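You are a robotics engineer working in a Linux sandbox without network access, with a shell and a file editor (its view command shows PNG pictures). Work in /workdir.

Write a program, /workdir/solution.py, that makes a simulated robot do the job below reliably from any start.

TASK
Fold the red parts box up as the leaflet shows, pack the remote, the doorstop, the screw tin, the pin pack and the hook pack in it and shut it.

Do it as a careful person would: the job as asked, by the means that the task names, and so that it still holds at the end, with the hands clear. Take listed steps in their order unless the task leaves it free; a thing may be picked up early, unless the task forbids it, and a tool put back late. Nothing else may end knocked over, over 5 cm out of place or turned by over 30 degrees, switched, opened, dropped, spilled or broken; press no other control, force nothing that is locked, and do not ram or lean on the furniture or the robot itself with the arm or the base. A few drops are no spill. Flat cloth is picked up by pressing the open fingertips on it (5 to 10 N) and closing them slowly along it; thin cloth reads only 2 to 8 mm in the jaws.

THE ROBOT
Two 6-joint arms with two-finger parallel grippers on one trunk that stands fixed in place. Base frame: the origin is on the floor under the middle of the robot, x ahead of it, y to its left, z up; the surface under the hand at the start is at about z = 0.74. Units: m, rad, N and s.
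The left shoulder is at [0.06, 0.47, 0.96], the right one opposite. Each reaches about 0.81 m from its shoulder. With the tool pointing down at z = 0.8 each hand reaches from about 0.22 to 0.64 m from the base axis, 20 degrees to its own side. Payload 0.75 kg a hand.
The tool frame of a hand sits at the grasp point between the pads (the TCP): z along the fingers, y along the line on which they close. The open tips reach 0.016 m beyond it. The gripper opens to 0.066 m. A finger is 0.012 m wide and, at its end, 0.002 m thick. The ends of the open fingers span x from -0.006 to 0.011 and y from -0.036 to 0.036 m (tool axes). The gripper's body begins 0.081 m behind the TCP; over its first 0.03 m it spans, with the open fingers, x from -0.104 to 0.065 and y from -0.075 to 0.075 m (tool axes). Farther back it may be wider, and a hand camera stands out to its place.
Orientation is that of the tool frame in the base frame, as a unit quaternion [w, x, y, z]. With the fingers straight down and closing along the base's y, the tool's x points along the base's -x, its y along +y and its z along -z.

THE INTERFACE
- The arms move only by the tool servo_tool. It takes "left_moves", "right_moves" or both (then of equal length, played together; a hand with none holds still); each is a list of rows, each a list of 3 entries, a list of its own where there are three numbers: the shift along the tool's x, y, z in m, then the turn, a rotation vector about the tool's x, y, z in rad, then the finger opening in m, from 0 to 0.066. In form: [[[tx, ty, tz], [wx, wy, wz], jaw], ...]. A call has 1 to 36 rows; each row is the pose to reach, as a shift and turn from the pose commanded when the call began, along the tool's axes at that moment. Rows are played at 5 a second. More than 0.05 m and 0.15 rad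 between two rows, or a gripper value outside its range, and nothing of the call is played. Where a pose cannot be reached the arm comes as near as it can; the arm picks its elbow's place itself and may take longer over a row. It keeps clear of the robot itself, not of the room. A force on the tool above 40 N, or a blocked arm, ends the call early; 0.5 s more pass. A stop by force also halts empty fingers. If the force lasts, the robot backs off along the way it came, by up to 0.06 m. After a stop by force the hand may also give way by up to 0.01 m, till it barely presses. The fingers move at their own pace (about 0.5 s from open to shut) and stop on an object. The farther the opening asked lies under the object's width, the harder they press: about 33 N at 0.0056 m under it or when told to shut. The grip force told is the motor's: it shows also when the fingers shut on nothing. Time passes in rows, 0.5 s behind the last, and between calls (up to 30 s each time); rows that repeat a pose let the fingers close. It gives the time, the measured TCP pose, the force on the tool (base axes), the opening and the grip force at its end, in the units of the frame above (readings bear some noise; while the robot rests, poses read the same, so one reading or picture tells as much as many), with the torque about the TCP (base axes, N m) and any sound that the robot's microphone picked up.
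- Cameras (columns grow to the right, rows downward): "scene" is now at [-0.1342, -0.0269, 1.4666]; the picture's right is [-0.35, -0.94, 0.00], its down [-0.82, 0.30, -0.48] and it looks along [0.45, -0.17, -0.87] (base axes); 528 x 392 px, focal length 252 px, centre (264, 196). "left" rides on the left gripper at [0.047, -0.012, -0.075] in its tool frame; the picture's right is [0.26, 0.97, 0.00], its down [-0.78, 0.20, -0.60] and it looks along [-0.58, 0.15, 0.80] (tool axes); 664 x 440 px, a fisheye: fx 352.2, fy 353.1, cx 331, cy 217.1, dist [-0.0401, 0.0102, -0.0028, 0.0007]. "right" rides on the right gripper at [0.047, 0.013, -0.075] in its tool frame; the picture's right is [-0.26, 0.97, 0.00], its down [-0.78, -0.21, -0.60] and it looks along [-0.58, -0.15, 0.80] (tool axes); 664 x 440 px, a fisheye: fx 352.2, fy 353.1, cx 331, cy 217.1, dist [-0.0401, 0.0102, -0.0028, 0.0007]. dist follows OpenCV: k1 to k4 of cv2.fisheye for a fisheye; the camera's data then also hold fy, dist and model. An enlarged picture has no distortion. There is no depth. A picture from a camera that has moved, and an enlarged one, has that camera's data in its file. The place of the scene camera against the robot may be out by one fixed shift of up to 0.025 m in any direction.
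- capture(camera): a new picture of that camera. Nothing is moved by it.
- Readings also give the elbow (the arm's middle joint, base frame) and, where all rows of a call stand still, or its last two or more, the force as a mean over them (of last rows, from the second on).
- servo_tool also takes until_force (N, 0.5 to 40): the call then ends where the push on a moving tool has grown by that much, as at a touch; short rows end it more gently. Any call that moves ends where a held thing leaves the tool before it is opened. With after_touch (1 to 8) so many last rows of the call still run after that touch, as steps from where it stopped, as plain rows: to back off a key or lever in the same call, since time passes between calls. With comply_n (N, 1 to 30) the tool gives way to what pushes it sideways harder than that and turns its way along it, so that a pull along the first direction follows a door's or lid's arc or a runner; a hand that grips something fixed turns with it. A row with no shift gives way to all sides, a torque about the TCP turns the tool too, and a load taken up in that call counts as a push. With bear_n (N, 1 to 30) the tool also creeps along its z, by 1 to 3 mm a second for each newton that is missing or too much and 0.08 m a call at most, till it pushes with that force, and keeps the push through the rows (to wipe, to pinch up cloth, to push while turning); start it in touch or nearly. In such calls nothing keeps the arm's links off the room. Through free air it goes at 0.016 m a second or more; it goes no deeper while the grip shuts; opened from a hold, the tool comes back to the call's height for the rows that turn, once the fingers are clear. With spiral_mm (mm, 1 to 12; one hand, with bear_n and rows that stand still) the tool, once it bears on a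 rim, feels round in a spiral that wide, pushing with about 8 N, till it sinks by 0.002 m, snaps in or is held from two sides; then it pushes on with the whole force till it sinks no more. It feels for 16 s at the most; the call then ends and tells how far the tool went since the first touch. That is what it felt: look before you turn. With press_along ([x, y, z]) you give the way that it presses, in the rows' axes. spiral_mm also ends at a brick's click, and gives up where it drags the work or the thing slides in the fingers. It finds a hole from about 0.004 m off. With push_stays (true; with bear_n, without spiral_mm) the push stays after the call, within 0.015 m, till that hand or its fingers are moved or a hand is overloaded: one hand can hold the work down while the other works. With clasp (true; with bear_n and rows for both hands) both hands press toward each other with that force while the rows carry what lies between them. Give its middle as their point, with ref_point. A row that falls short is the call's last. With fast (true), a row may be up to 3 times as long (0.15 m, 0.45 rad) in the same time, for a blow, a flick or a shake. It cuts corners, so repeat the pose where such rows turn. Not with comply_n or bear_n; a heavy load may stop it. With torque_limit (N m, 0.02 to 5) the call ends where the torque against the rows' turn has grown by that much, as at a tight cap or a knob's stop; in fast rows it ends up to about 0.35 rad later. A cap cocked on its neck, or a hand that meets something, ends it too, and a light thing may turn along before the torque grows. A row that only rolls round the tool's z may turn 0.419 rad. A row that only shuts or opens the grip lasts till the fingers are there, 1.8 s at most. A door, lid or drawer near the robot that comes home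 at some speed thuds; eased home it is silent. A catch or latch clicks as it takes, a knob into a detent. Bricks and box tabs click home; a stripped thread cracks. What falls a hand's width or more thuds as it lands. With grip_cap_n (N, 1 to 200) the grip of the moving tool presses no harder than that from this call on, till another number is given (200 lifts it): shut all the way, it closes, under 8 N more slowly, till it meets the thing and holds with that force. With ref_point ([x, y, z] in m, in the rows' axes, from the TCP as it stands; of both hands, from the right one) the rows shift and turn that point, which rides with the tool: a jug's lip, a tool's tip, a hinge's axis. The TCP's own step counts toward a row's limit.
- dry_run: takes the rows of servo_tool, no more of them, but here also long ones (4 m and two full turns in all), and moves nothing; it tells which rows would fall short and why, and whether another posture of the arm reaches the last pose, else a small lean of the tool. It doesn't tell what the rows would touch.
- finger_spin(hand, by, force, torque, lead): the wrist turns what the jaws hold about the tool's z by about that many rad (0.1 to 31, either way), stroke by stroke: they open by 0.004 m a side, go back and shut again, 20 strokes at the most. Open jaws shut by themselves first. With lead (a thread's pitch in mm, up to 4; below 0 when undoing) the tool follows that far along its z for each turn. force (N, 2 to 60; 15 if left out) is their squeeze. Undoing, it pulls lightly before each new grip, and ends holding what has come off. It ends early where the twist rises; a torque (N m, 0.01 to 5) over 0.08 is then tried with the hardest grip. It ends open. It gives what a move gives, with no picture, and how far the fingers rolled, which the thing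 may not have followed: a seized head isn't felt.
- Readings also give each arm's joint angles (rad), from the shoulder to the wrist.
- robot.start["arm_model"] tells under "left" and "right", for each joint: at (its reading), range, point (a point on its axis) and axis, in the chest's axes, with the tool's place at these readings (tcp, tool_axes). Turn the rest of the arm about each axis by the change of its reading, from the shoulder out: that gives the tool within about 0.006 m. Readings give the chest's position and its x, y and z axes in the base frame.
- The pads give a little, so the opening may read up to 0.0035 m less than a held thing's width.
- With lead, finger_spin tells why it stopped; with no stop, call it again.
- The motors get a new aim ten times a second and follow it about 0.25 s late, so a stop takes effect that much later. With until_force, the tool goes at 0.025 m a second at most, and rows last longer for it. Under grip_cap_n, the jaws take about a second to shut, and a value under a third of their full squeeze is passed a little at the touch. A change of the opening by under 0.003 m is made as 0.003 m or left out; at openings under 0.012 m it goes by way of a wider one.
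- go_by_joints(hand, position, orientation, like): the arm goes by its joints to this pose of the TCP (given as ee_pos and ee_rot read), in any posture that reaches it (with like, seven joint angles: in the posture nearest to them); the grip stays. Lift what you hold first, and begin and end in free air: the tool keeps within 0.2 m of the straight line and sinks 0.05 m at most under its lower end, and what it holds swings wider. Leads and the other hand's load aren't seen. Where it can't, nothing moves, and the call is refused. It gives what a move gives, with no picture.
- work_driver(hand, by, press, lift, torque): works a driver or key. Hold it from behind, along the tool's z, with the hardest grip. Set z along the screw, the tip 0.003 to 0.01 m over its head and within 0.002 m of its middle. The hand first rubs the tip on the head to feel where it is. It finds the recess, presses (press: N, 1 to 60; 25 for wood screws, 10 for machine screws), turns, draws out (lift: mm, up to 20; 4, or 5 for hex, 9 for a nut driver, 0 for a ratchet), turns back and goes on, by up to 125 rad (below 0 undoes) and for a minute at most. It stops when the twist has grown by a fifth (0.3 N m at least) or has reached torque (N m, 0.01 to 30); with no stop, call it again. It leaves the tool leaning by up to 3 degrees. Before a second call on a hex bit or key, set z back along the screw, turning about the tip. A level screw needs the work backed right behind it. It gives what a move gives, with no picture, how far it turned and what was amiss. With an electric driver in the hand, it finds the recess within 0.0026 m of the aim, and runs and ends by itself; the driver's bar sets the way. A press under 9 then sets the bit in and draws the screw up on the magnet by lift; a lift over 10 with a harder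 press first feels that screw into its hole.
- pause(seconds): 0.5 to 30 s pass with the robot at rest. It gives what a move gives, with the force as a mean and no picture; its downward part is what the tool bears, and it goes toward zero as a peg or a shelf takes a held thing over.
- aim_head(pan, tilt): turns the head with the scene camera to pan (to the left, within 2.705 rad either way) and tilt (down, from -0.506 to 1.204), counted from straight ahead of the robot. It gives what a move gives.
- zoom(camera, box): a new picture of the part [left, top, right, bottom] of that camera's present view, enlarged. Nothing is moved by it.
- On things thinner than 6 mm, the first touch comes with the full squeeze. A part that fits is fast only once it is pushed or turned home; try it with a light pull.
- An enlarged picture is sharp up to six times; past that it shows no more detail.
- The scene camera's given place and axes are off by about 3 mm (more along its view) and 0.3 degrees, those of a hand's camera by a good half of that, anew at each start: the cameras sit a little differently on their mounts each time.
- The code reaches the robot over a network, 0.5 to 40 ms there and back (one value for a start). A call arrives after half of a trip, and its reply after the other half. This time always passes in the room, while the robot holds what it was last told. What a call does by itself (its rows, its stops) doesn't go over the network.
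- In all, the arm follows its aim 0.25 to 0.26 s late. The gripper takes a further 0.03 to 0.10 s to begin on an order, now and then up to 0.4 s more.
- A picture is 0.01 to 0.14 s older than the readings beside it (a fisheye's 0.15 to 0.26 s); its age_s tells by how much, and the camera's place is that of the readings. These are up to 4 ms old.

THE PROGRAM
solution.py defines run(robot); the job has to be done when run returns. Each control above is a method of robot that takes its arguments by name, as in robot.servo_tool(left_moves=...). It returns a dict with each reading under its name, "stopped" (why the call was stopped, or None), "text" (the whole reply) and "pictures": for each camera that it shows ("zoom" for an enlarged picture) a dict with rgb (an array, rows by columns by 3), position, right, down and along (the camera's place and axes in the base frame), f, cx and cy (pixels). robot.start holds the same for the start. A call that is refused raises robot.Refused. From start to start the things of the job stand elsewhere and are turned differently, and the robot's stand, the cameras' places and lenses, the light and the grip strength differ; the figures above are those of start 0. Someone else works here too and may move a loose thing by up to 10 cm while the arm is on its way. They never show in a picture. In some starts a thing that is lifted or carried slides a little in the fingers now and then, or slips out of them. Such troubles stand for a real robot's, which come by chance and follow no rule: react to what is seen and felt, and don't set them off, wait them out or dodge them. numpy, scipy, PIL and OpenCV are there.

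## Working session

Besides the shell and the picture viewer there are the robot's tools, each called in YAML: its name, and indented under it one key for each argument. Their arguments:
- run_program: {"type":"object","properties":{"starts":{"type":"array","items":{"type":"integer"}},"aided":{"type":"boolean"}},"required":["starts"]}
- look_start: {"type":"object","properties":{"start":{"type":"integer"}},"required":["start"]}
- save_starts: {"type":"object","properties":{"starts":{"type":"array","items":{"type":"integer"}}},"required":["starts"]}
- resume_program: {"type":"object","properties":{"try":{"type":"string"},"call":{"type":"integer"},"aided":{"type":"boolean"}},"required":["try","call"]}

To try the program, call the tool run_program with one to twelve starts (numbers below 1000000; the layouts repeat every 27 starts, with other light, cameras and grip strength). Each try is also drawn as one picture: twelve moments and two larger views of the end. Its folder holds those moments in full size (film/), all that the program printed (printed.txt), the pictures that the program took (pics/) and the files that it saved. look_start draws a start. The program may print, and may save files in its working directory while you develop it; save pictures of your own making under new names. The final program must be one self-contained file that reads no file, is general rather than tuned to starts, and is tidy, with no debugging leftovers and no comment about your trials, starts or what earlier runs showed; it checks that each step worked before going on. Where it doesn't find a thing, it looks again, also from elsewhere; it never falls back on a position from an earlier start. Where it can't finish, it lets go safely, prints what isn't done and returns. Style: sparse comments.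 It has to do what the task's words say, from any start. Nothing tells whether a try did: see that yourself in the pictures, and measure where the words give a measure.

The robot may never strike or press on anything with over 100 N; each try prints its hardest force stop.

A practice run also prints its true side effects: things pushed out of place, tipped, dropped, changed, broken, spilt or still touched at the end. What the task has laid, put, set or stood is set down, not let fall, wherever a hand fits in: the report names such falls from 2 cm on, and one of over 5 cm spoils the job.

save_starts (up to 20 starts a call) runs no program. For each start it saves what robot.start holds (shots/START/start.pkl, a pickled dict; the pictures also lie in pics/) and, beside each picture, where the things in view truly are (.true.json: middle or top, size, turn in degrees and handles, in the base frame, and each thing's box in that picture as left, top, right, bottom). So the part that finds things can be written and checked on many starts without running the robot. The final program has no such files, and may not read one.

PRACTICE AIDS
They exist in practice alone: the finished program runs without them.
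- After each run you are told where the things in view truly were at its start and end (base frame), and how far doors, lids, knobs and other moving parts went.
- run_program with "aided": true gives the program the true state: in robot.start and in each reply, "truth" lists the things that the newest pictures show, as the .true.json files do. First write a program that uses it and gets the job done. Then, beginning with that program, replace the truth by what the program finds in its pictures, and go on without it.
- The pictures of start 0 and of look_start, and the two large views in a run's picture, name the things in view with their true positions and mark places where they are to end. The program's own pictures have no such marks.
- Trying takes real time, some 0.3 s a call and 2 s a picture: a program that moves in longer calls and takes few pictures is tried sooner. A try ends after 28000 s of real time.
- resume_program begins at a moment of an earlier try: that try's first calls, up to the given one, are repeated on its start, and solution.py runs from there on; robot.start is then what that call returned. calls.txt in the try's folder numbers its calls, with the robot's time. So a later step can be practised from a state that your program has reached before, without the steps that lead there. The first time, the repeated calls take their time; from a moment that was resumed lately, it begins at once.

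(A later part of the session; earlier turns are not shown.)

```bash
cd /workdir && cat src/30_blank.py src/35_survey.py src/50_fold.py
```

```text
# The blank's frame: origin under the middle of its floor, y toward the front wall, z up.
CARD = 0.003
SIDE, FRONT, WALL = 0.1015, 0.0915, 0.0532
EAR_HINGE, EAR_END, RIM, INNER, INNER_END = 0.0882, 0.1485, 0.1446, 0.1515, 0.2027
WING, WING_END, FLAP, FLAP_END = 0.0963, 0.1421, 0.318, 0.3633
HALF_OUTLINE = [(0.038, INNER_END), (0.039, 0.2057), (0.072, 0.2057), (0.073, INNER_END), (0.096, INNER_END),
                (0.099, 0.147), (0.1025, RIM), (0.105, 0.1483), (0.1425, 0.1483), (0.1527, 0.129), (0.1527, 0.089),
                (0.1547, 0.089), (0.1547, -0.089), (0.1527, -0.089), (0.1527, -0.129), (0.1427, -0.1486),
                (0.105, -0.1486), (0.0975, -RIM), (0.0965, -0.151), (0.1052, -0.1544), (0.1153, -0.1604),
                (0.1253, -0.1713), (0.1341, -0.185), (WING_END, -0.201), (WING_END, -0.2944), (0.0975, -0.312),
                (0.0975, -0.319), (0.0924, -0.319), (0.0804, -FLAP_END)]
OUTLINE = np.array(HALF_OUTLINE + [(-x, y) for x, y in HALF_OUTLINE[::-1]])


def edge_points(corners, step=0.004):
    """Points along a clockwise polygon, with their outward normals."""
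    points, normals = [], []
    for a, b in zip(corners, np.roll(corners, -1, 0)):
        length = norm(b - a)
        if length > 0.012:
            d = (b - a) / length
            for t in np.linspace(0.003, length - 0.003, int(length / step)):
                points.append([*(a + d * t), CARD])
                normals.append([-d[1], d[0], 0])
    return np.array(points), np.array(normals)


EDGE, EDGE_OUT = edge_points(OUTLINE)


def find_edges(view, M, X, out, reach):
    """Where the card's edge shows near the points X, for a camera at M: indices, pixels, normals."""
    uv, n = across_edge(view, M, X, np.cross(out, EZ), out)
    s = np.arange(-reach - 1, reach + 1.1, 0.5)
    red = sample(view.red, uv[:, None] + s[None, :, None] * n[:, None])
    drop = red[:, :-4] - red[:, 4:]
    k, i = drop[:, 1:-1].argmax(1) + 1, np.arange(len(uv))
    a, b, c = drop[i, k - 1], drop[i, k], drop[i, k + 1]
    found = uv + (s[k + 2] + np.clip(0.25 * (a - c) / np.minimum(a - 2 * b + c, -1e-6), -0.5, 0.5))[:, None] * n
    inside = sample(view.red, found - 4 * n)
    good = ((b > 0.3 * inside) & (inside > 30) & view.holds(found, 8) & ((X - M[:3, 3]) @ M[:3, 2] > 0.02)
            & (sample(view.lum, found + 6 * n) > 0.6 * sample(view.lum, found - 4 * n)))
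    return i[good], found[good], n[good]


def fit_camera(view, B):
    """The camera's pose in the frame of the flat blank, which is near B, and the fit's information."""
    M = inv(B) @ view.M
    for reach in (40, 28, 18, 10, 6, 4):
        i, found, n = find_edges(view, M, EDGE, EDGE_OUT, reach)
        if len(i) < 50:
            return None

        def off(x):
            uv = view.project(EDGE[i], M @ pose(x[:3], rotvec(x[3:])))
            return ((uv - found) * n).sum(1), np.r_[x[:3] * 20, x[3:] * 2] * reach
        x, left, information = fit(off, np.zeros(6), max(reach / 6, 0.5))
        M = M @ pose(x[:3], rotvec(x[3:]))
    close = abs(left) < 1
    return (M, information) if close.mean() > 0.7 and close.sum() > 50 else None


def is_red(rgb):
    r, g, b = np.moveaxis(rgb.astype(np.float32), -1, 0)
    return (r > 1.55 * g + 4) & (r > 1.5 * b + 4) & (g - b < 0.2 * (r - b) + 4)


def table_grid(cell, z=TABLE, x=(0.05, 0.9), y=(-0.85, 0.6)):
    xs, ys = np.meshgrid(np.arange(*x, cell), np.arange(*y, cell), indexing='ij')
    return np.stack([xs, ys, np.full(xs.shape, z)], -1)


def search_blank(view):
    """Best match of the flat blank's outline with the red on the table, and the share of it that is red."""
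    cell, half = 0.005, 80
    grid = table_grid(cell)
    rgb, seen = view.warp(grid)
    red = is_red(rgb) & seen
    hidden = ~seen | (rgb.max(-1) < 0.5 * np.median(rgb[red][:, 0]) if red.any() else False)
    score = np.where(red, 1, np.where(hidden, 0, -1)).astype(np.float32)
    best = (-1,)
    for yaw in np.radians(np.arange(0, 360, 2)):
        shape = np.zeros((2 * half + 1,) * 2, np.uint8)
        corners = OUTLINE @ rotvec([0, 0, yaw])[:2, :2].T / cell + half
        cv2.fillPoly(shape, [np.round(corners[:, ::-1] * 8).astype(np.int32)], 1, shift=3)
        match = cv2.filter2D(score, -1, shape.astype(np.float32), borderType=cv2.BORDER_CONSTANT) / shape.sum()
        i, j = np.unravel_index(match.argmax(), match.shape)
        best = max(best, (match[i, j], *grid[i, j, :2], wrap(yaw)))
    return flat_pose(*best[1:]), best[0]


def twist_between(A, B):
    D = inv(A) @ B
    return np.r_[D[:3, 3], logrot(D[:3, :3])]


def calibrate(rig, sightings, B):
    """Fit the arms' errors and the blank's pose to the camera poses seen from the flat blank."""
    n = len(ERROR_SPREAD)
    floor = np.diag([0.0005] * 3 + [0.002] * 3) ** 2
    notes = [(rig.arms.index(v.arm), v, v.arm.levers(v.q), M, np.linalg.cholesky(inv(inv(H + np.eye(6)) + floor)).T)
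             for v, M, H in sightings]

    def off(x):
        blank = flat_pose(*x[-3:])
        parts = [W @ twist_between(blank @ M, v.arm.true_pose(v.q, x[k * n:k * n + n], levers) @ v.arm.camera(v))
                 for k, v, levers, M, W in notes]
        return np.concatenate(parts), x[:2 * n] / np.tile(ERROR_SPREAD, 2)
    x = np.r_[rig.left.error, rig.right.error, B[:2, 3], yaw_of(B)]
    x, left, _ = fit(off, fit(off, x, 30, 2)[0], 3, 2)
    for k, arm in enumerate(rig.arms):
        arm.error = x[k * n:k * n + n]
        arm.goal = arm.true_pose(arm.q_goal)
    return flat_pose(*x[-3:]), left.reshape(-1, 6)


PARKED = {'left': (0.22, 0.42, 1.08), 'right': (0.3, -0.62, 1.08)}


def leaning(arm, p, tilt, spin=0, side=0):
    """The hand at p, tilted away from its shoulder; without spin its camera looks the same way."""
    out = unit((p - arm.points[0]) * [1, 1, 0])
    across = np.cross(EZ, out)
    return turn(out, side) @ turn(across, -tilt) @ turn(EZ, spin) @ axes(-EZ, across)


def park(rig, arm):
    M = pose(PARKED[arm.name], DOWN)
    if norm(arm.goal - M) > 0.01:
        rig.travel(arm, M, arm.posture([M])[0])


def viewpoints(arm, B):
    """Varied poses from which a hand's camera sees the flat blank."""
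    if arm.name == 'right':
        places = [(-.08, -.08, .24, 0, -40, 0), (-.02, -.16, .18, -15, 50, 0), (0, 0, .17, 0, 135, 0),
                  (0, -.03, .18, -15, 70, -20), (-.03, -.25, .16, -20, 10, 15), (-.06, 0, .16, 10, -35, 25),
                  (0, .02, .16, 15, -115, 15), (0, -.1, .15, 25, -85, -10), (-.05, -.1, .18, -15, -40, -20)]
    else:
        places = [(-.05, .2, .17, 0, 0, 0), (-.07, .09, .14, 40, 90, 0), (.05, .16, .15, 35, -90, 0),
                  (-.02, .1, .17, 30, 150, 0), (.08, .38, .2, 15, -35, 0), (-.1, .33, .17, -10, 25, 0),
                  (0, .25, .19, 10, 0, 25), (0, .22, .18, 10, -45, -20)]
    for x, y, height, tilt, spin, side in places:
        p = apply(B, [x, y, height])
        p[0] = np.clip(p[0], 0.28, 0.46)
        out = (p - arm.points[0]) * [1, 1, 0]
        p -= unit(out) * max(norm(out) - 0.55 - 0.2 * sind(tilt), 0)
        yield pose(p, leaning(arm, p, tilt, spin, side))


def survey(rig):
    """Find the flat blank and, by looking at it, calibrate both arms and the scene camera."""
    for arm in rig.arms:
        park(rig, arm)
    B, _ = search_blank(rig.aim_head(np.array([0.42, -0.12, TABLE])))
    whole, sightings = rig.zoom(apply(B, EDGE), 10), []
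    for arm in rig.arms[::-1]:
        for M in viewpoints(arm, B):
            q, ease = arm.posture([M])
            if ease < 0:
                print('skip', arm.name, ease)  # dbg
                continue
            rig.travel(arm, M, q)
            arm.note_lag()
            rig.move(arm, [arm.goal])
            view = rig.hand_view(arm)
            found = fit_camera(view, B)
            if found:
                sightings.append((view, *found))
        B, left = calibrate(rig, sightings, B)
        print('B', B[:2, 3], np.degrees(yaw_of(B)), len(sightings), np.round(left.std(0), 1), np.round(arm.error * 1000))  # dbg
        park(rig, arm)
    rig.scene_shift = B @ fit_camera(whole, B)[0] @ inv(whole.given)
    return Box(B)


WIDE = OPEN + GAP
HOVER = 0.12
PRESS, FIRM = 21, 26
# Angle to which a crease is folded, and where it then comes to rest.
FOLDED, RESTS = [12, 30, 60, 75, 135, 150, 180], [0, 10, 25, 35, 76, 87, 110]
LENGTH = {'near': WALL, 'far': WALL, 'inner': INNER_END - INNER, 'near wing': WING_END - WING, 'far wing': WING_END - WING,
          'flap': FLAP_END - FLAP}


class Section:
    """A panel's cross-section in its crease's frame, as its fold's angle changes."""

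    def __init__(self, box, name):
        rim = [(RIM - FRONT, 0), (INNER - RIM, box.angle['top']), (0.003, box.angle['top'] + box.angle['inner'])]
        self.links = rim if name == 'front' else [(LENGTH[name], 0)]

    def least_lean(self, angle, inset):
        """The lean at which the inner finger clears the inner wall, which rides on the front wall."""
        if len(self.links) == 1:
            return 0
        a = angle + self.links[-1][1]
        y, z = self(angle)[1] + (INNER_END - INNER) * np.array([cosd(a), sind(a)])
        return np.degrees(np.arctan2(0.006 - y - inset, z)) - 5

    def __call__(self, angle):
        """Its outer face, and the corner that a finger's pad takes hold of."""
        p, outer = np.zeros(2), []
        for length, more in self.links:
            a = angle + more
            way, off = np.array([cosd(a), sind(a)]), CARD / 2 * np.array([sind(a), -cosd(a)])
            outer += [p + off + way * t for t in np.linspace(0, length, int(length / 0.0005))]
            p = p + way * length
        return np.array(outer), outer[-1] if len(self.links) > 1 else p - off


def tip_height(lean):
    return CARD / 2 + 0.002 * max(sind(lean), 0)


def in_hand(points, inset, lean):
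    """Across and up the fingers, from the tip that stands on the parent panel."""
    p = points - [-inset, tip_height(lean)]
    return p @ [cosd(lean), sind(lean)], p @ [-sind(lean), cosd(lean)]


def gap_for(section, angle, inset, lean):
    outer, end = section(angle)
    across, up = in_hand(np.r_[outer, [end]], inset, lean)
    return np.max((across - up * PAD_SLOPE)[up > min(0, up.max() - 1e-4)])


def rolling_way(section, rest, inset, tilt, most=36):
    """(angle, lean, gap) while the panel's edge sticks to the outer finger and the hand rolls."""
    angles = np.arange(rest, 110, 0.5)
    ends = np.array([section(a)[1] for a in angles])
    bite = in_hand(ends[0], inset, tilt)[1]
    way = [(angles[abs(in_hand(ends, inset, lean)[1] - bite).argmin()], lean) for lean in np.linspace(tilt, most, 14)]
    return [(angle, lean, gap_for(section, angle, inset, lean)) for angle, lean in way]


def sliding_way(section, rest, inset, target, most=40):
    """(angle, lean, gap) while the closing outer finger pushes the panel over."""
    radius, lean, way = min(0.8 * inset, 0.03), 0, []
    for angle in np.linspace(rest, target, int(abs(target - rest) / 5) + 2):
        if way and angle > 55:
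            lean = min(np.degrees(np.arctan2(radius * sind(angle), inset + radius * cosd(angle))), lean + 4.5, most)
        lean = max(lean, section.least_lean(angle, inset)) if way else 0
        across, up = in_hand(section(angle)[1], inset, lean)
        if way and across + up * PAD_SLOPE < 0.002:
            break
        way.append((angle, lean, gap_for(section, angle, inset, lean)))
    return way


def stand(C, inset, lean, gap, rise, flip, side=0):
    """The hand with one fingertip at inset inside the crease C."""
    R = turn(EX, lean) @ turn(EY, side) @ axes(-EZ, flip * EY)
    return C @ pose([0, -inset, tip_height(lean) + rise] - R @ [0.003, -flip * gap / 2, TIP], R)


def tips_at(p, R):
    return pose(p - R @ [0.003, 0, TIP], R)


def lifted(M, height):
    return pose([0, 0, height]) @ M


def pushing(M, point, force):
    return np.r_[force, np.cross(point - M[:3, 3], force)]


def easiest(arm, *groups):
    """Of (choice, way of poses) pairs, the choice that the arm follows best, with its first joints.
    A later group counts only where the earlier ones are hard to follow."""
    best = (-np.inf,)
    for options in groups:
        best = max([best] + [(*arm.posture(way)[::-1], choice) for choice, way in options], key=lambda o: o[0])
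        if best[0] > 0.1:
            break
    if best[0] < 0:
        raise Stopped('a place is out of reach')
    return best[2], best[1]


def withdraw(rig, arm, jaw=OPEN):
    """Open where the hand stands and leave along the fingers."""
    here = arm.goal
    rig.move(arm, [(here, jaw)] * 3, grip_cap_n=200)
    out = here @ pose([0, 0, -0.06])
    rig.move(arm, [out, lifted(out, max(TABLE + HOVER + TIP - out[2, 3], 0))], step=0.02)


def arrive(rig, arm, box, M, q):
    """Travel to M and make sure that the box is still where it was."""
    rig.travel(arm, M, q)
    now = box.but(box.B, {})
    locate(rig, now, held=NAMES)
    if norm((now.B @ inv(box.B) @ M - M)[:3, 3]) > 0.004 or abs(wrap(yaw_of(now.B) - yaw_of(box.B))) > 0.035:
        box.B = now.B
        raise Stopped('the box has moved')


def pry(rig, box, name, target, hold=0, tilt=-2.5, along=0, hand_over=None):
    """One fingertip stands inside the crease while the other finger takes the panel's edge up and over.
    Returns which way round the hand stood, or None if the panel has not got to its target."""
    arm, section, rest, press = rig.right, Section(box, name), box.angle[name], PRESS
    reach, height = section(rest - 8 * (name != 'front' and 30 < rest < 56))[0][:, 0].max(), section(rest)[0][:, 1].max()
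    slack, clear = (0.001, 0.055) if name == 'front' else (0.0055, 0.008)
    inset = min(WIDE - slack - reach, 0.05)
    C, tilt = box.crease(name) @ pose([along, 0, 0]), tilt if rest < 4 else -1
    (flip, swerve), q = easiest(arm, *[[((flip, swerve), [stand(C, inset, 0, WIDE, HOVER, flip)] + [
        stand(C, inset, lean, 0.05, 0, flip, swerve * max(lean, 0)) for lean in (-5, 15, 23, 31, 40)])
        for flip in (1, -1) for swerve in {amount, -amount}] for amount in (0, 0.35, 0.5)])
    print('flip', flip, swerve)  # dbg
    more_press = 0

    def pressing(lean, gap, under=0., force=None):
        side = swerve * max(lean, 0)
        M = stand(C, inset, lean, min(gap, WIDE), 0.004 * abs(sind(side)), flip, side)
        force = (force or press) + more_press
        return M, gap - GAP - under, pushing(M, apply(C, [0, -inset, 0]), -force * EZ - 2 * C[:3, 1])

    def roll(way, under, force=None, **options):
        rig.move(arm, [pressing(lean, gap, under, force) for _, lean, gap in way], step=0.008, **options)

    outside = inset - (0.0055 - slack) * 1.5
    arrive(rig, arm, box, stand(C, outside, 0, WIDE, HOVER, flip), q)
    rig.move(arm, [(stand(C, outside, tilt, WIDE, rise, flip), OPEN) for rise in (height + clear, 0.008)], step=0.02,
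             grip_cap_n=200)
    rig.settle(arm)
    try:
        rig.move(arm, [stand(C, inset, tilt, WIDE, 0.004, flip), pressing(tilt, WIDE, 0, 18)], step=0.004)
        S(rig, arm, C, 'touch', flip)  # dbg
        more_press = np.clip(25 - arm.force[2], -8, 0)
        for rolls in itertools.count():
            if rest > (33 if name == 'front' else 52):
                break
            gap, press = gap_for(section, rest, inset, tilt), PRESS
            rig.move(arm, [pressing(tilt, gap, gap - gap_for(section, 55, inset, tilt))] * 5, grip_cap_n=12 if rest < 10 else 9)
            S(rig, arm, C, f'pinch {tilt:.1f} {rest:.0f} {gap - GAP:.4f}', flip)  # dbg
            if arm.width + GAP < gap_for(section, 42, inset, tilt) and rest > 15:
                rest = 50
                break
            if rolls == 2:
                raise Stopped('the edge sticks')
            press += np.clip(FIRM - arm.force[2], 0, 14 if rest < 10 else 9)
            if rest < 4:
                more = np.clip(arm.width + GAP - gap, 0.001 - inset, 0.006)
                C, inset = C @ pose([0, more, 0]), inset + more
            way = rolling_way(section, rest, inset, tilt)
            roll(way[:1] * 2 + way, 0.008)
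            S(rig, arm, C, 'want %.0f/%.0f/%.4f' % (*way[-1][:2], way[-1][2] - GAP), flip)  # dbg
            slipped = arm.squeeze < 2
            roll([(0, lean, gap + 0.005) for _, lean, gap in way[:1:-3]] + [(0, -1, WIDE)], 0, 15, twist=0.12)
            if slipped and rest < 12:
                raise Stopped('the edge slipped')
            rest, tilt = min(np.interp(way[-1][0] - 3, FOLDED, RESTS), 40), -1
        way = sliding_way(section, rest, inset, target)
        roll(way + way[-1:], 0.001, PRESS, grip_cap_n=12)
        if hold:
            rig.pause(hold)
        S(rig, arm, C, 'want %.0f/%.0f/%.4f' % (*way[-1][:2], way[-1][2] - GAP), flip)  # dbg
        if hand_over:
            hand_over()
            rig.move(arm, [(stand(C, inset, way[-1][1], WIDE, 0.002, flip), OPEN)] * 2
                     + [stand(C, 0.061, 0, WIDE, rise, flip) for rise in (0.004, 0.072)], grip_cap_n=200)
            return flip
        back = [(0, lean, gap + 0.005) for angle, lean, gap in way[::-2] if angle > way[-1][0] / 2]
        roll(way[-1:] + back + [(0, 5, back[-1][2] + 0.005)], 0, 9, twist=0.12, grip_cap_n=200)
        rig.move(arm, [stand(C, inset, 0, arm.jaw + GAP, rise, flip) for rise in (0.004, HOVER)], step=0.025)
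    except Stopped as why:
        print('   pry stopped:', why)  # dbg
        withdraw(rig, arm)
        if hand_over:
            raise
        return None
    S(rig, arm, C, 'left', flip)  # dbg
    return flip


def wall_grip(box, name, along, flip, bite=0.025):
    """The hand on a wall, from above, holding it about upright."""
    C, angle = box.crease(name), max(box.angle[name], 82)
    up = C[:3, :3] @ [0, cosd(angle), sind(angle)]
    return tips_at(apply(C, [along, 0, 0]) + up * (WALL - bite), axes(-up, flip * C[:3, 1]))


def slide_way(box, M, B):
    """The hand at M takes the box to B, turning it as far from the other things as the way allows."""
    half = between(box.B, B, 1, 9, 2)[0]
    half[1, 3] = min(box.B[1, 3], B[1, 3])
    return [M, half @ inv(box.B) @ M, B @ inv(box.B) @ M]


def shift_box(rig, box, B):
    """Slide the box to B by a standing wall, or else by pressing on its floor."""
    arm, walls = rig.right, [name for name in ('near', 'far') if box.angle[name] > 48]
    grips = [(wall_grip(box, name, 0, flip), max(WALL * cosd(box.angle[name]) - 0.008, 0) * box.crease(name)[:3, 1])
             for name in walls for flip in (1, -1)]
    if not walls:
        B = pose(B[:3, 3], box.B[:3, :3])
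        grips = [(tips_at(apply(box.B, [0, -0.06, CARD]), turn(EZ, spin) @ DOWN), np.zeros(3)) for spin in (0, 90, 180, 270)]
    ways = [(slide_way(box, M, B), slant) for M, slant in grips]
    (way, slant), q = easiest(arm, [((way, slant), [way[0] @ pose([0, 0, -0.09])] + way) for way, slant in ways])
    first, jaw = pose(0.6 * slant) @ way[0], min(0.04 + norm(slant), OPEN)
    arrive(rig, arm, box, lifted(first @ pose([0, 0, -0.05]), 0.05), q)
    rig.move(arm, [(first @ pose([0, 0, -0.04]), jaw), first], grip_cap_n=200)
    if walls:
        rig.move(arm, [(way[0], 0)] * 6, grip_cap_n=18)
        rig.move(arm, [lifted(M, 0.002) for M in way] + way[-1:], step=0.008, twist=0.04)
        rig.settle(arm, 0.004, 1)
        rig.move(arm, [(pose(0.6 * B[:3, :3] @ box.B[:3, :3].T @ slant) @ way[-1], jaw - 0.01)], step=0.004, grip_cap_n=200)
    else:
        pull = 3 * unit(B[:3, 3] - box.B[:3, 3])
        rig.move(arm, [(M, jaw, pushing(M, M[:3, 3], pull * (k > 0) - 8 * EZ)) for k, M in enumerate(way)], step=0.008)
    withdraw(rig, arm, jaw - 0.01)
    box.B = B


def hold_down(rig, box, x):
    """Press the left fingertips on the flat inner wall."""
    arm, p = rig.left, apply(box.B, [x, 0.185, CARD])
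    for tilt in (15, 25, 33, 40):
        ways = [[tips_at(p + EZ * rise, leaning(arm, p, tilt, spin)) for rise in (0.1, -0.02, 0)] for spin in (90, -90)]
        (q, ease), way = max(((arm.posture(way), way) for way in ways), key=lambda o: o[0][1] > 0.03)
        if ease > 0.03:
            break
    arrive(rig, arm, box, way[0], q)
    rig.move(arm, [(lifted(way[2], 0.01), 0.003), (way[2], 0.003, pushing(way[2], p, -13 * EZ))], grip_cap_n=200)


def lift_off(rig, arm, height=0.1):
    rig.move(arm, [arm.goal, lifted(arm.goal, height)], step=0.025)


def ear_grip(box, name, angle, flip, bite=0.015, radius=0.035):
    """The hand on an ear from above, holding its wall about upright."""
    wall, held = PANELS[name][0], Box(box.B)
    held.angle[wall] = np.interp(angle, [0, 60], [90, 85])
    C, up = held.crease(name), held.frames()[wall][:3, :3] @ PANELS[wall][2]
    way, normal = C[:3, :3] @ [0, cosd(angle), sind(angle)], C[:3, :3] @ [0, -sind(angle), cosd(angle)]
    return tips_at(C[:3, 3] + up * (0.0247 - bite) + way * radius, axes(-up, flip * normal))


def fold_ear(rig, box, name, target):
    """Take a standing ear from above and turn it about its crease."""
    arm, rest = rig.right, box.angle[name]
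    angles = np.linspace(rest, target, int((target - rest) / 6) + 2)
    ways = [[ear_grip(box, name, a, flip) for a in angles] for flip in (1, -1)]
    way, q = easiest(arm, [(way, [lifted(way[0], HOVER)] + way[::5] + way[-1:]) for way in ways])
    rig.travel(arm, lifted(way[0], 0.08), q)
    rig.move(arm, [(way[0] @ pose([0, 0, -0.03]), 0.05), way[0]], grip_cap_n=200)
    rig.move(arm, [(way[0], 0)] * 5, grip_cap_n=20)
    print('   grip', arm.width, arm.force, tstr(rig.reply), 'D405', inv(box.B)[:3, :3] @ -way[0][:3, 0])  # dbg
    back = [M for M, a in zip(way, angles) if a > np.interp(target, FOLDED, RESTS)][::-1]
    rig.move(arm, way + way[-1:] * 20 + back, twist=0.12)
    withdraw(rig, arm, 0.025)
```

```bash
cd /workdir && cat src/60_front.py src/65_pack.py
```

```text
ROLLED = {'front': 90, 'top': 80, 'inner': 100, 'near front ear': 90, 'far front ear': 90}
SPRUNG = {'top': 36, 'inner': 80}


def straddle(C, y, z, gap, flip, lean=0, side=0):
    """The hand across the crease C, its inner fingertip at (y, z) in the crease's frame."""
    return stand(C, -y, lean, gap, z - tip_height(lean), flip, side)


def rolled(angle):
    """Where the inner fingertip is and how far the jaws are open when the inner wall points this way."""
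    top = np.interp(angle, [233, 257, 270], [0, 45, 65])
    hinge = np.array([0, RIM - FRONT]) + (INNER - RIM) * np.array([-sind(top), cosd(top)])
    tip = hinge + 0.042 * np.array([cosd(angle), sind(angle)]) + CARD / 2 * np.array([sind(angle), -cosd(angle)])
    across, up = [CARD / 2, RIM - FRONT + (INNER - RIM) * (top < 20)] - tip
    return *tip, max(across - up * PAD_SLOPE, 0.008)


def roll_front(rig, box):
    """The left hand keeps the raised front wall up while the right one regrips, rolls the inner wall in and pinches."""
    left, right = rig.arms
    C = box.crease('front')
    near, far = C @ pose([-0.075, 0, 0]), C @ pose([0.05, 0, 0])
    ways = [[straddle(near, -0.022, z, 0.042, flip, -42, -15) for z in (0.15, 0.075, 0.044)] for flip in (1, -1)]
    (above, over, down), q = easiest(left, [(way, way) for way in ways])
    away = pose(C[:3, :3] @ [-0.03, 0.08, 0.02]) @ above
    rig.travel(left, away, q)

    def hand_over():
        rig.move(left, [(pose(C[:3, :3] @ [0, 0.03, 0.03]) @ over, 0.04), over], grip_cap_n=200)
        rig.settle(left)
        rig.move(left, [down], step=0.005)
    flip = pry(rig, box, 'front', 87, along=0.05, hand_over=hand_over)
    y, z, gap = rolled(212)
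    rig.move(right, [straddle(far, y - 0.002, height, WIDE, flip) for height in (0.072, 0.052)], step=0.01)
    rig.move(right, [(straddle(far, y - 0.002, 0.048, gap + 0.004, flip), gap + GAP),
                     (straddle(far, y, z, gap, flip), gap - GAP)], step=0.004)
    rig.move(left, [(left.goal, 0.05), left.goal @ pose([0, 0, -0.08]), away, pose([0, 0.1, 0.03]) @ away], step=0.02)
    way = [(straddle(far, y, z, gap, flip), gap - GAP) for y, z, gap in map(rolled, range(220, 271, 10))]
    rig.move(right, [row for row in way for _ in range(3)] + [(way[-1][0], 0)] * 4, step=0.004)


def onto_rim(rig, arm, C, x, sides):
    """Bring shut fingertips over the rim of the rolled wall; returns the way there."""
    p = apply(C, [x, -0.006, 0.058])
    back = [0, 0.1, 0.08] if arm is rig.left else 0.03 * EZ
    ways = [[tips_at(p + step, C[:3, :3] @ turn(EX, -tilt) @ turn(EY, side) @ axes(-EZ, flip * EX))
             for step in (back, 0.025 * EZ, -0.04 * EZ, 0 * EZ)] for side in sides for tilt in range(2, 13, 2) for flip in (-1, 1)]
    away, above, _, down = way = next((way for way in ways if arm.posture(way)[1] > 0.05), ways[-1])
    rig.travel(arm, away, arm.posture(way)[0])
    rig.move(arm, [(above, 0.003)] + [lifted(down, 0.006)] * 3, grip_cap_n=200)
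    rig.settle(arm)
    return away, above, down


def press_home(rig, box, B):
    """The right hand takes the box to B and holds the rolled wall loosely; the left one presses on its rim till both tabs click."""
    left, right = rig.arms
    way = slide_way(box, right.where(), B)
    rig.move(right, [lifted(M, 0.002) for M in way] + way[-1:], step=0.008, twist=0.04)
    M, before = right.where(), rig.clicks
    box.B, box.angle = B, {**box.angle, **ROLLED}
    rig.move(right, [(M, 0, pushing(M, M[:3, 3], -8 * EZ))] * 2)
    M = lifted(M, TABLE + 0.025 + TIP - M[2, 3])
    locate(rig, box, held=ROLLED)
    C = box.crease('front')

    def press(arm, down, forces):
        for force in forces:
            if rig.clicks < before + 2:
                rig.move(arm, [(down, 0.003, pushing(down, apply(down, [0.003, 0, TIP]), -force * EZ))] * 5)
                show(rig, arm, f'{force}', C);print(tstr(rig.reply))  # dbg

    away, above, down = onto_rim(rig, left, C, -0.08, [-15])
    for most, both in ((27, False), (31, False), (27, True)):
        with contextlib.suppress(Stopped):
            press(left, down, [14])
            rig.move(right, [(right.goal, 0.014)] * 3 + [M] * 2 + [(M, 0.0098)] * 4)
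            press(left, down, [20, 24, most])
            rig.move(right, [(M, 0.014)] * 3 + [(M, 0.02)] * 4)
            show(rig, right, 'open', C);print(tstr(rig.reply))  # dbg
            if both and rig.clicks < before + 2:
                rig.move(right, [lifted(M, 0.05)])
                press(right, onto_rim(rig, right, C, 0.07, [0])[2], [10, 17, 24, 28])
        if rig.clicks >= before + 2:
            break
    rig.move(left, [above, away], step=0.025)
    park(rig, left)
    withdraw(rig, right, 0.03)
    return rig.clicks - before


SLOTS = {'remote': (0.056, -0.004), 'doorstop': (0, 0.022), 'screw tin': (0, -0.053), 'pin pack': (-0.055, 0.034),
         'hook pack': (-0.055, -0.04)}
CELL, MAP_CORNER = 0.004, np.array([0.1, -0.7])
MAP = table_grid(CELL, x=(MAP_CORNER[0], 0.9), y=(MAP_CORNER[1], 0.6))
PINCH = np.array([0.004, 0, TIP - 0.004])


def cells(X):
    i = np.clip(np.round((X[..., :2] - MAP_CORNER) / CELL).astype(int), 0, np.array(MAP.shape[:2]) - 1)
    return i[..., 0], i[..., 1]


def disc(radius):
    n = int(round(radius / CELL))
    return (np.hypot(*np.mgrid[-n:n + 1, -n:n + 1]) < n + 0.3).astype(np.uint8)


def solid(name, z=1):
    """Points that fill a thing's footprint, at its top or bottom."""
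    length, width, height = SIZES[name]
    X = np.mgrid[-length / 2:length / 2:36j, -width / 2:width / 2:16j, :1].reshape(3, -1).T + EZ * height * z
    return X[norm(X[:, :2], axis=1) < width / 2 + 0.001] if name == 'screw tin' else X


def heights_of(X):
    heights = np.zeros(MAP.shape[:2], np.float32)
    np.maximum.at(heights, cells(X), X[:, 2] - TABLE)
    return heights


def strangers(view, box, things):
    """How high everything else on the table may stand, from what hides the table in the picture."""
    rgb, _, saturation = balanced(view)
    light, frames = rgb.max(2), box.frames()
    other = ((saturation > 0.13) | (light < 0.55) | (abs(light / cv2.GaussianBlur(light, (0, 0), 2.5) - 1) > 0.05)).astype(np.uint8)
    ours = [apply(M, np.r_[solid(name), solid(name, 0)]) for name, M in things.items()]
    ours += [apply(frames[name], np.insert(PANELS[name][3], 2, 0, axis=1)) for name in NAMES]
    for X in ours:
        uv = view.project(np.concatenate([X + step for step in ring(0.012, 0, 8)]))
        cv2.fillConvexPoly(other, cv2.convexHull(uv.astype(np.int32)), 0)
    other = cv2.morphologyEx(other, cv2.MORPH_CLOSE, cv2.getStructuringElement(cv2.MORPH_ELLIPSE, (17, 17)))
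    levels = []
    for z in np.arange(0, 0.2, 0.01):
        uv = (view.project(MAP + EZ * z) - 0.5).astype(np.float32)
        levels.append(cv2.remap(other, uv[..., 0], uv[..., 1], cv2.INTER_NEAREST))
    tall = 0.01 * np.cumprod([cv2.erode(level, disc(0.016)) for level in levels], axis=0).sum(0).astype(np.float32)
    low = cv2.morphologyEx(levels[0] & levels[1], cv2.MORPH_OPEN, disc(0.008))
    return np.maximum(cv2.dilate(tall, disc(0.02)), 0.03 * low)


def hand_points(jaw):
    fingers = [[0.004 + x * (0.005 + 0.33 * min(back, 0.05)), side * (jaw / 2 + 0.001 + y * (0.002 + 0.3 * back)), TIP - back]
               for back in np.arange(0, 0.1, 0.006) for x in (-1, 0, 1) for y in (0, 1) for side in (-1, 1)]
    parts = [np.mgrid[-0.04:0.04:7j, -0.08:0.08:13j, -0.11:-0.08:2j], np.mgrid[-0.11:0.07:15j, -0.03:0.03:5j, -0.12:-0.075:3j],
             np.mgrid[-0.05:0.05:5j, -0.05:0.05:5j, -0.24:-0.12:5j]]
    return np.concatenate([fingers] + [part.reshape(3, -1).T for part in parts])


class Clutter:
    """Heights on the table of what must not be touched, and of the things that may be nudged."""

    def __init__(self, others, box, things, but):
        frames = box.frames()
        card = np.concatenate([apply(frames[name], RIM_AT[RIM_PANEL == k]) for k, name in enumerate(NAMES)])
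        self.firm = np.maximum(others, cv2.morphologyEx(heights_of(card[card[:, 2] > TABLE + 0.01]), cv2.MORPH_CLOSE, disc(CELL)))
        rest = [apply(M, solid(name)) for name, M in things.items() if name != but]
        self.loose = heights_of(np.concatenate(rest + [np.zeros((0, 3))]))

    def hits(self, X):
        i, z = cells(X), X[..., 2] - TABLE
        return 4 * (self.firm[i] > np.maximum(z, 0)).sum() + (self.loose[i] > np.maximum(z, 0)).sum() + 4 * (z < -0.002).sum()


def within_reach(arm, M):
    """A quick test by the wrist's distance from the shoulder."""
    upper, fore, hand = (norm(b - a) for a, b in zip(arm.points[[1, 2, 4]], [*arm.points[[2, 4]], arm.home[:3, 3]]))
    return norm(M[:3, 3] - hand * M[:3, 2] - arm.points[1]) < upper + fore


def grasps(arm, name, T, clutter, tilts, slopes=(0,), skews=(0,)):
    """(cost, pose, opening) of the ways to take the thing at T, cheapest first."""
    width, found = SIZES[name][1], []
    middle = apply(T, [0.012 * (name == 'doorstop'), 0, 0])
    spins, skews = (range(0, 360, 15), (0,)) if name == 'screw tin' else ((0, 180), skews)
    for spin, tilt, slope, twist in itertools.product(spins, tilts, slopes, skews):
        R = T[:3, :3] @ turn(EZ, spin + twist) @ turn(EX, slope) @ turn(EY, -tilt) @ DOWN
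        height = 0.008 + 0.002 * abs(sind(tilt)) + width / 2 * abs(sind(slope)) - 0.002 * (slope != 0)
        M = pose(middle + EZ * height - R @ PINCH, R)
        if within_reach(arm, M):
            least = width / cosd(twist) + 0.01 * abs(sind(twist)) + SIZES[name][2] * abs(sind(slope))
            cost, jaw = min((0.3 * clutter.hits(apply(M, hand_points(jaw))) + 0.01 / max(jaw - least, 0.001), jaw)
                            for jaw in np.minimum(least + np.array([0.024, 0.016, 0.01]), OPEN))
            found.append((cost + (tilt / 30) ** 2 + (slope / 9) ** 2 + (twist / 15) ** 2, M, jaw))
    return sorted(found, key=lambda grasp: grasp[0])


def hover_over(M):
    return lifted(M @ pose([0, 0, -0.03]), 0.025)


def carry_way(name, T, G, goal, clutter):
    """The hand's lowest clear way from the grasp G on the thing at T to where the thing lies at goal."""
    end = goal @ inv(T) @ G
    X = np.r_[hand_points(SIZES[name][1]), apply(inv(G) @ T, solid(name, 0)[::7] * 1.2)]
    X = apply(G, X)
    for height in np.arange(0.015, 0.16, 0.01):
        line = between(lifted(G, height), lifted(end, height), 0.015, 0.15)
        if not any(clutter.hits(apply(M @ inv(G), X) - EZ * 0.012) for M in line):
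            break
    return [G, lifted(G, height), lifted(end, height), end]


def feasible(arm, way):
    q, ease = arm.posture([lifted(hover_over(way[0]), 0.09), hover_over(way[0])] + way + [lifted(way[-1], 0.09)])
    return q if ease > 0.03 else None


def into_box(arm, box, name, T, clutter):
    """A plan for one hand to carry the thing to its place in the box."""
    slot, width = box.B @ pose([*SLOTS[name], CARD]), SIZES[name][1]
    for cost, G, jaw in grasps(arm, name, T, clutter, (0, 10, 18, -10))[:16]:
        for spin in sorted((90, -90), key=lambda spin: -G[:3, 1] @ slot[:3, :3] @ turn(EZ, spin) @ EY):
            twist = yaw_of(G @ pose(R=DOWN)) - yaw_of(T) if name == 'screw tin' else 0
            goal = slot @ pose(R=turn(EZ, spin - np.degrees(twist)))
            end = apply(goal @ inv(T) @ G, hand_points(width))
            if cost < 4 and not (clutter.firm[cells(end)] > np.maximum(end[:, 2] - TABLE, 0.01) + 0.006).any():
                way = carry_way(name, T, G, goal, clutter)
                q = feasible(arm, way)
                if q is not None:
                    return arm, q, jaw, way, goal


def to_relay(arm, other, name, T, clutter, limit):
    """A plan for one hand to set the thing down where the other one reaches it."""
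    options = [g for g in grasps(arm, name, T, clutter, (0, 10, 18, 26, 32, 38, -10), (0, 8, 15, -8, -15), (0, 12, 24, -12, -24))
               if g[0] < limit]
    spots = sorted(square(np.array([0.35, 0.01, TABLE]), 0.1, 0.02), key=lambda p: norm(p[:2] - [0.33, 0]))
    room = np.r_[solid(name, 0)[::5] * [1, 1.9, 1], solid(name, 0)[::5] * [1 + 0.03 / SIZES[name][0], 1, 1]]
    for cost, G, jaw in [g for g in options if feasible(arm, [g[1]]) is not None][:4]:
        swing = np.arctan2(*(spots[0] - arm.points[0])[1::-1]) - np.arctan2(*(T[:3, 3] - arm.points[0])[1::-1])
        for p, more in itertools.product(spots, (0, 25, -25, 50, -50, 90, -90)):
            goal = pose(p, turn(EZ, np.degrees(swing) + more) @ T[:3, :3])
            end = goal @ inv(T) @ G
            if (p[0] > 0.29 and norm((p - other.points[0])[:2]) < 0.575 and within_reach(arm, end)
                    and not clutter.hits(np.r_[apply(goal, room), apply(end, hand_points(jaw))])):
                way = carry_way(name, T, G, goal, clutter)
                q = feasible(arm, way)
                if q is not None:
                    print('   relay cost', round(cost, 1), 'jaw', jaw)  # dbg
                    return arm, q, jaw, way, goal


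def fetch(rig, name, T, plan, trust):
    """Take the thing at T and set it down as planned. False if it is not there or is lost on the way."""
    arm, q, jaw, (G, up, over, end), _ = plan
    hover = hover_over(G)
    rig.travel(arm, lifted(hover, 0.09), q)
    rig.move(arm, [(hover, OPEN), hover, hover], grip_cap_n=200)
    seen, score = fit_thing(rig.hand_view(arm), name, T, 0.015, yaw_of(T) + np.radians([-6, -3, 0, 3, 6]))
    print('   hand sees', name, round(score, 2), np.round((seen - T)[:3, 3] * 1000, 1), np.degrees(wrap(yaw_of(seen) - yaw_of(T))).round(1), 'z', np.round(G[:3, 2], 2))  # dbg
    if score < 0.55 and not trust:
        rig.move(arm, [lifted(hover, 0.09)], step=0.025)
        return False
    if score > 0.55:
        G, up = (pose(seen[:3, 3] - T[:3, 3]) @ M for M in (G, up))
    try:
        rig.move(arm, [(lifted(G, 0.025), jaw)] * 2)
        rig.settle(arm, 0.0015, 2)
        rig.move(arm, [G, G], step=0.008)
        rig.settle(arm, 0.002, 1)
        show(rig, arm, 'down')  # dbg
        rig.move(arm, [(G, 0)] * 8, grip_cap_n=9)
        show(rig, arm, 'grip')  # dbg
        held = arm.width
        if not 0.012 < held < jaw - 0.003:
            raise Stopped('nothing is held')
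        rig.move(arm, [up], step=0.008, carrying=True)
        rig.move(arm, [over, lifted(end, 0.028)], carrying=True)
        rig.settle(arm, 0.0015, 2)
        rig.move(arm, [lifted(end, -0.001)] * 3, step=0.007, carrying=True)
        show(rig, arm, 'set');truth_of(rig, name)  # dbg
        rig.move(arm, [(arm.goal, min(held + 0.009, OPEN))] * 5, grip_cap_n=200)
        done = True
    except Stopped:
        rig.move(arm, [(arm.goal, min(max(arm.width, SIZES[name][1]) + 0.008, OPEN))] * 4, grip_cap_n=200)
        done = False
    rig.move(arm, [lifted(arm.goal, 0.03)], step=0.01)
    rig.move(arm, [lifted(arm.goal, 0.06)], step=0.025)
    return done


def is_packed(box, name, M):
    X = apply(inv(box.B) @ M, solid(name))
    return abs(X[:, 0]).max() < 0.092 and -0.092 < X[:, 1].min() and X[:, 1].max() < 0.076


def pack(rig, box):
    things, missed = {}, {}
    for _ in range(24):
        for arm in rig.arms:
            park(rig, arm)
        locate(rig, box)
        shelf, inside = rig.zoom(SHELF), apply(box.B, [[x, y, CARD] for x in (-0.16, 0.16) for y in (-0.2, 0.12)])
        views = [(rig.zoom(inside), inside), (shelf, SHELF)]
        things = {name: find_thing(rig, box, name, views, things.get(name)) for name in SIZES}
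        things = {name: M for name, M in things.items() if M is not None}
        others = strangers(shelf, box, things)
        todo = [name for name, M in things.items() if not is_packed(box, name, M)]
        if not todo:
            return [name for name in SIZES if name not in things]
        for limit, name in itertools.product((5, 12), todo):
            T, clutter = things[name], Clutter(others, box, things, name)
            plan = (into_box(rig.right, box, name, T, clutter) or to_relay(rig.left, rig.right, name, T, clutter, limit)
                    or to_relay(rig.right, rig.right, name, T, clutter, limit))
            if plan:
                break
        else:
            raise Failed('no way to take ' + ', '.join(todo))
        print('PLAN', name, plan[0].name)  # dbg
        if fetch(rig, name, T, plan, name in missed and norm(missed[name] - T[:3, 3]) < 0.004):
            things[name] = plan[-1]
        else:
            missed[name] = T[:3, 3]
```

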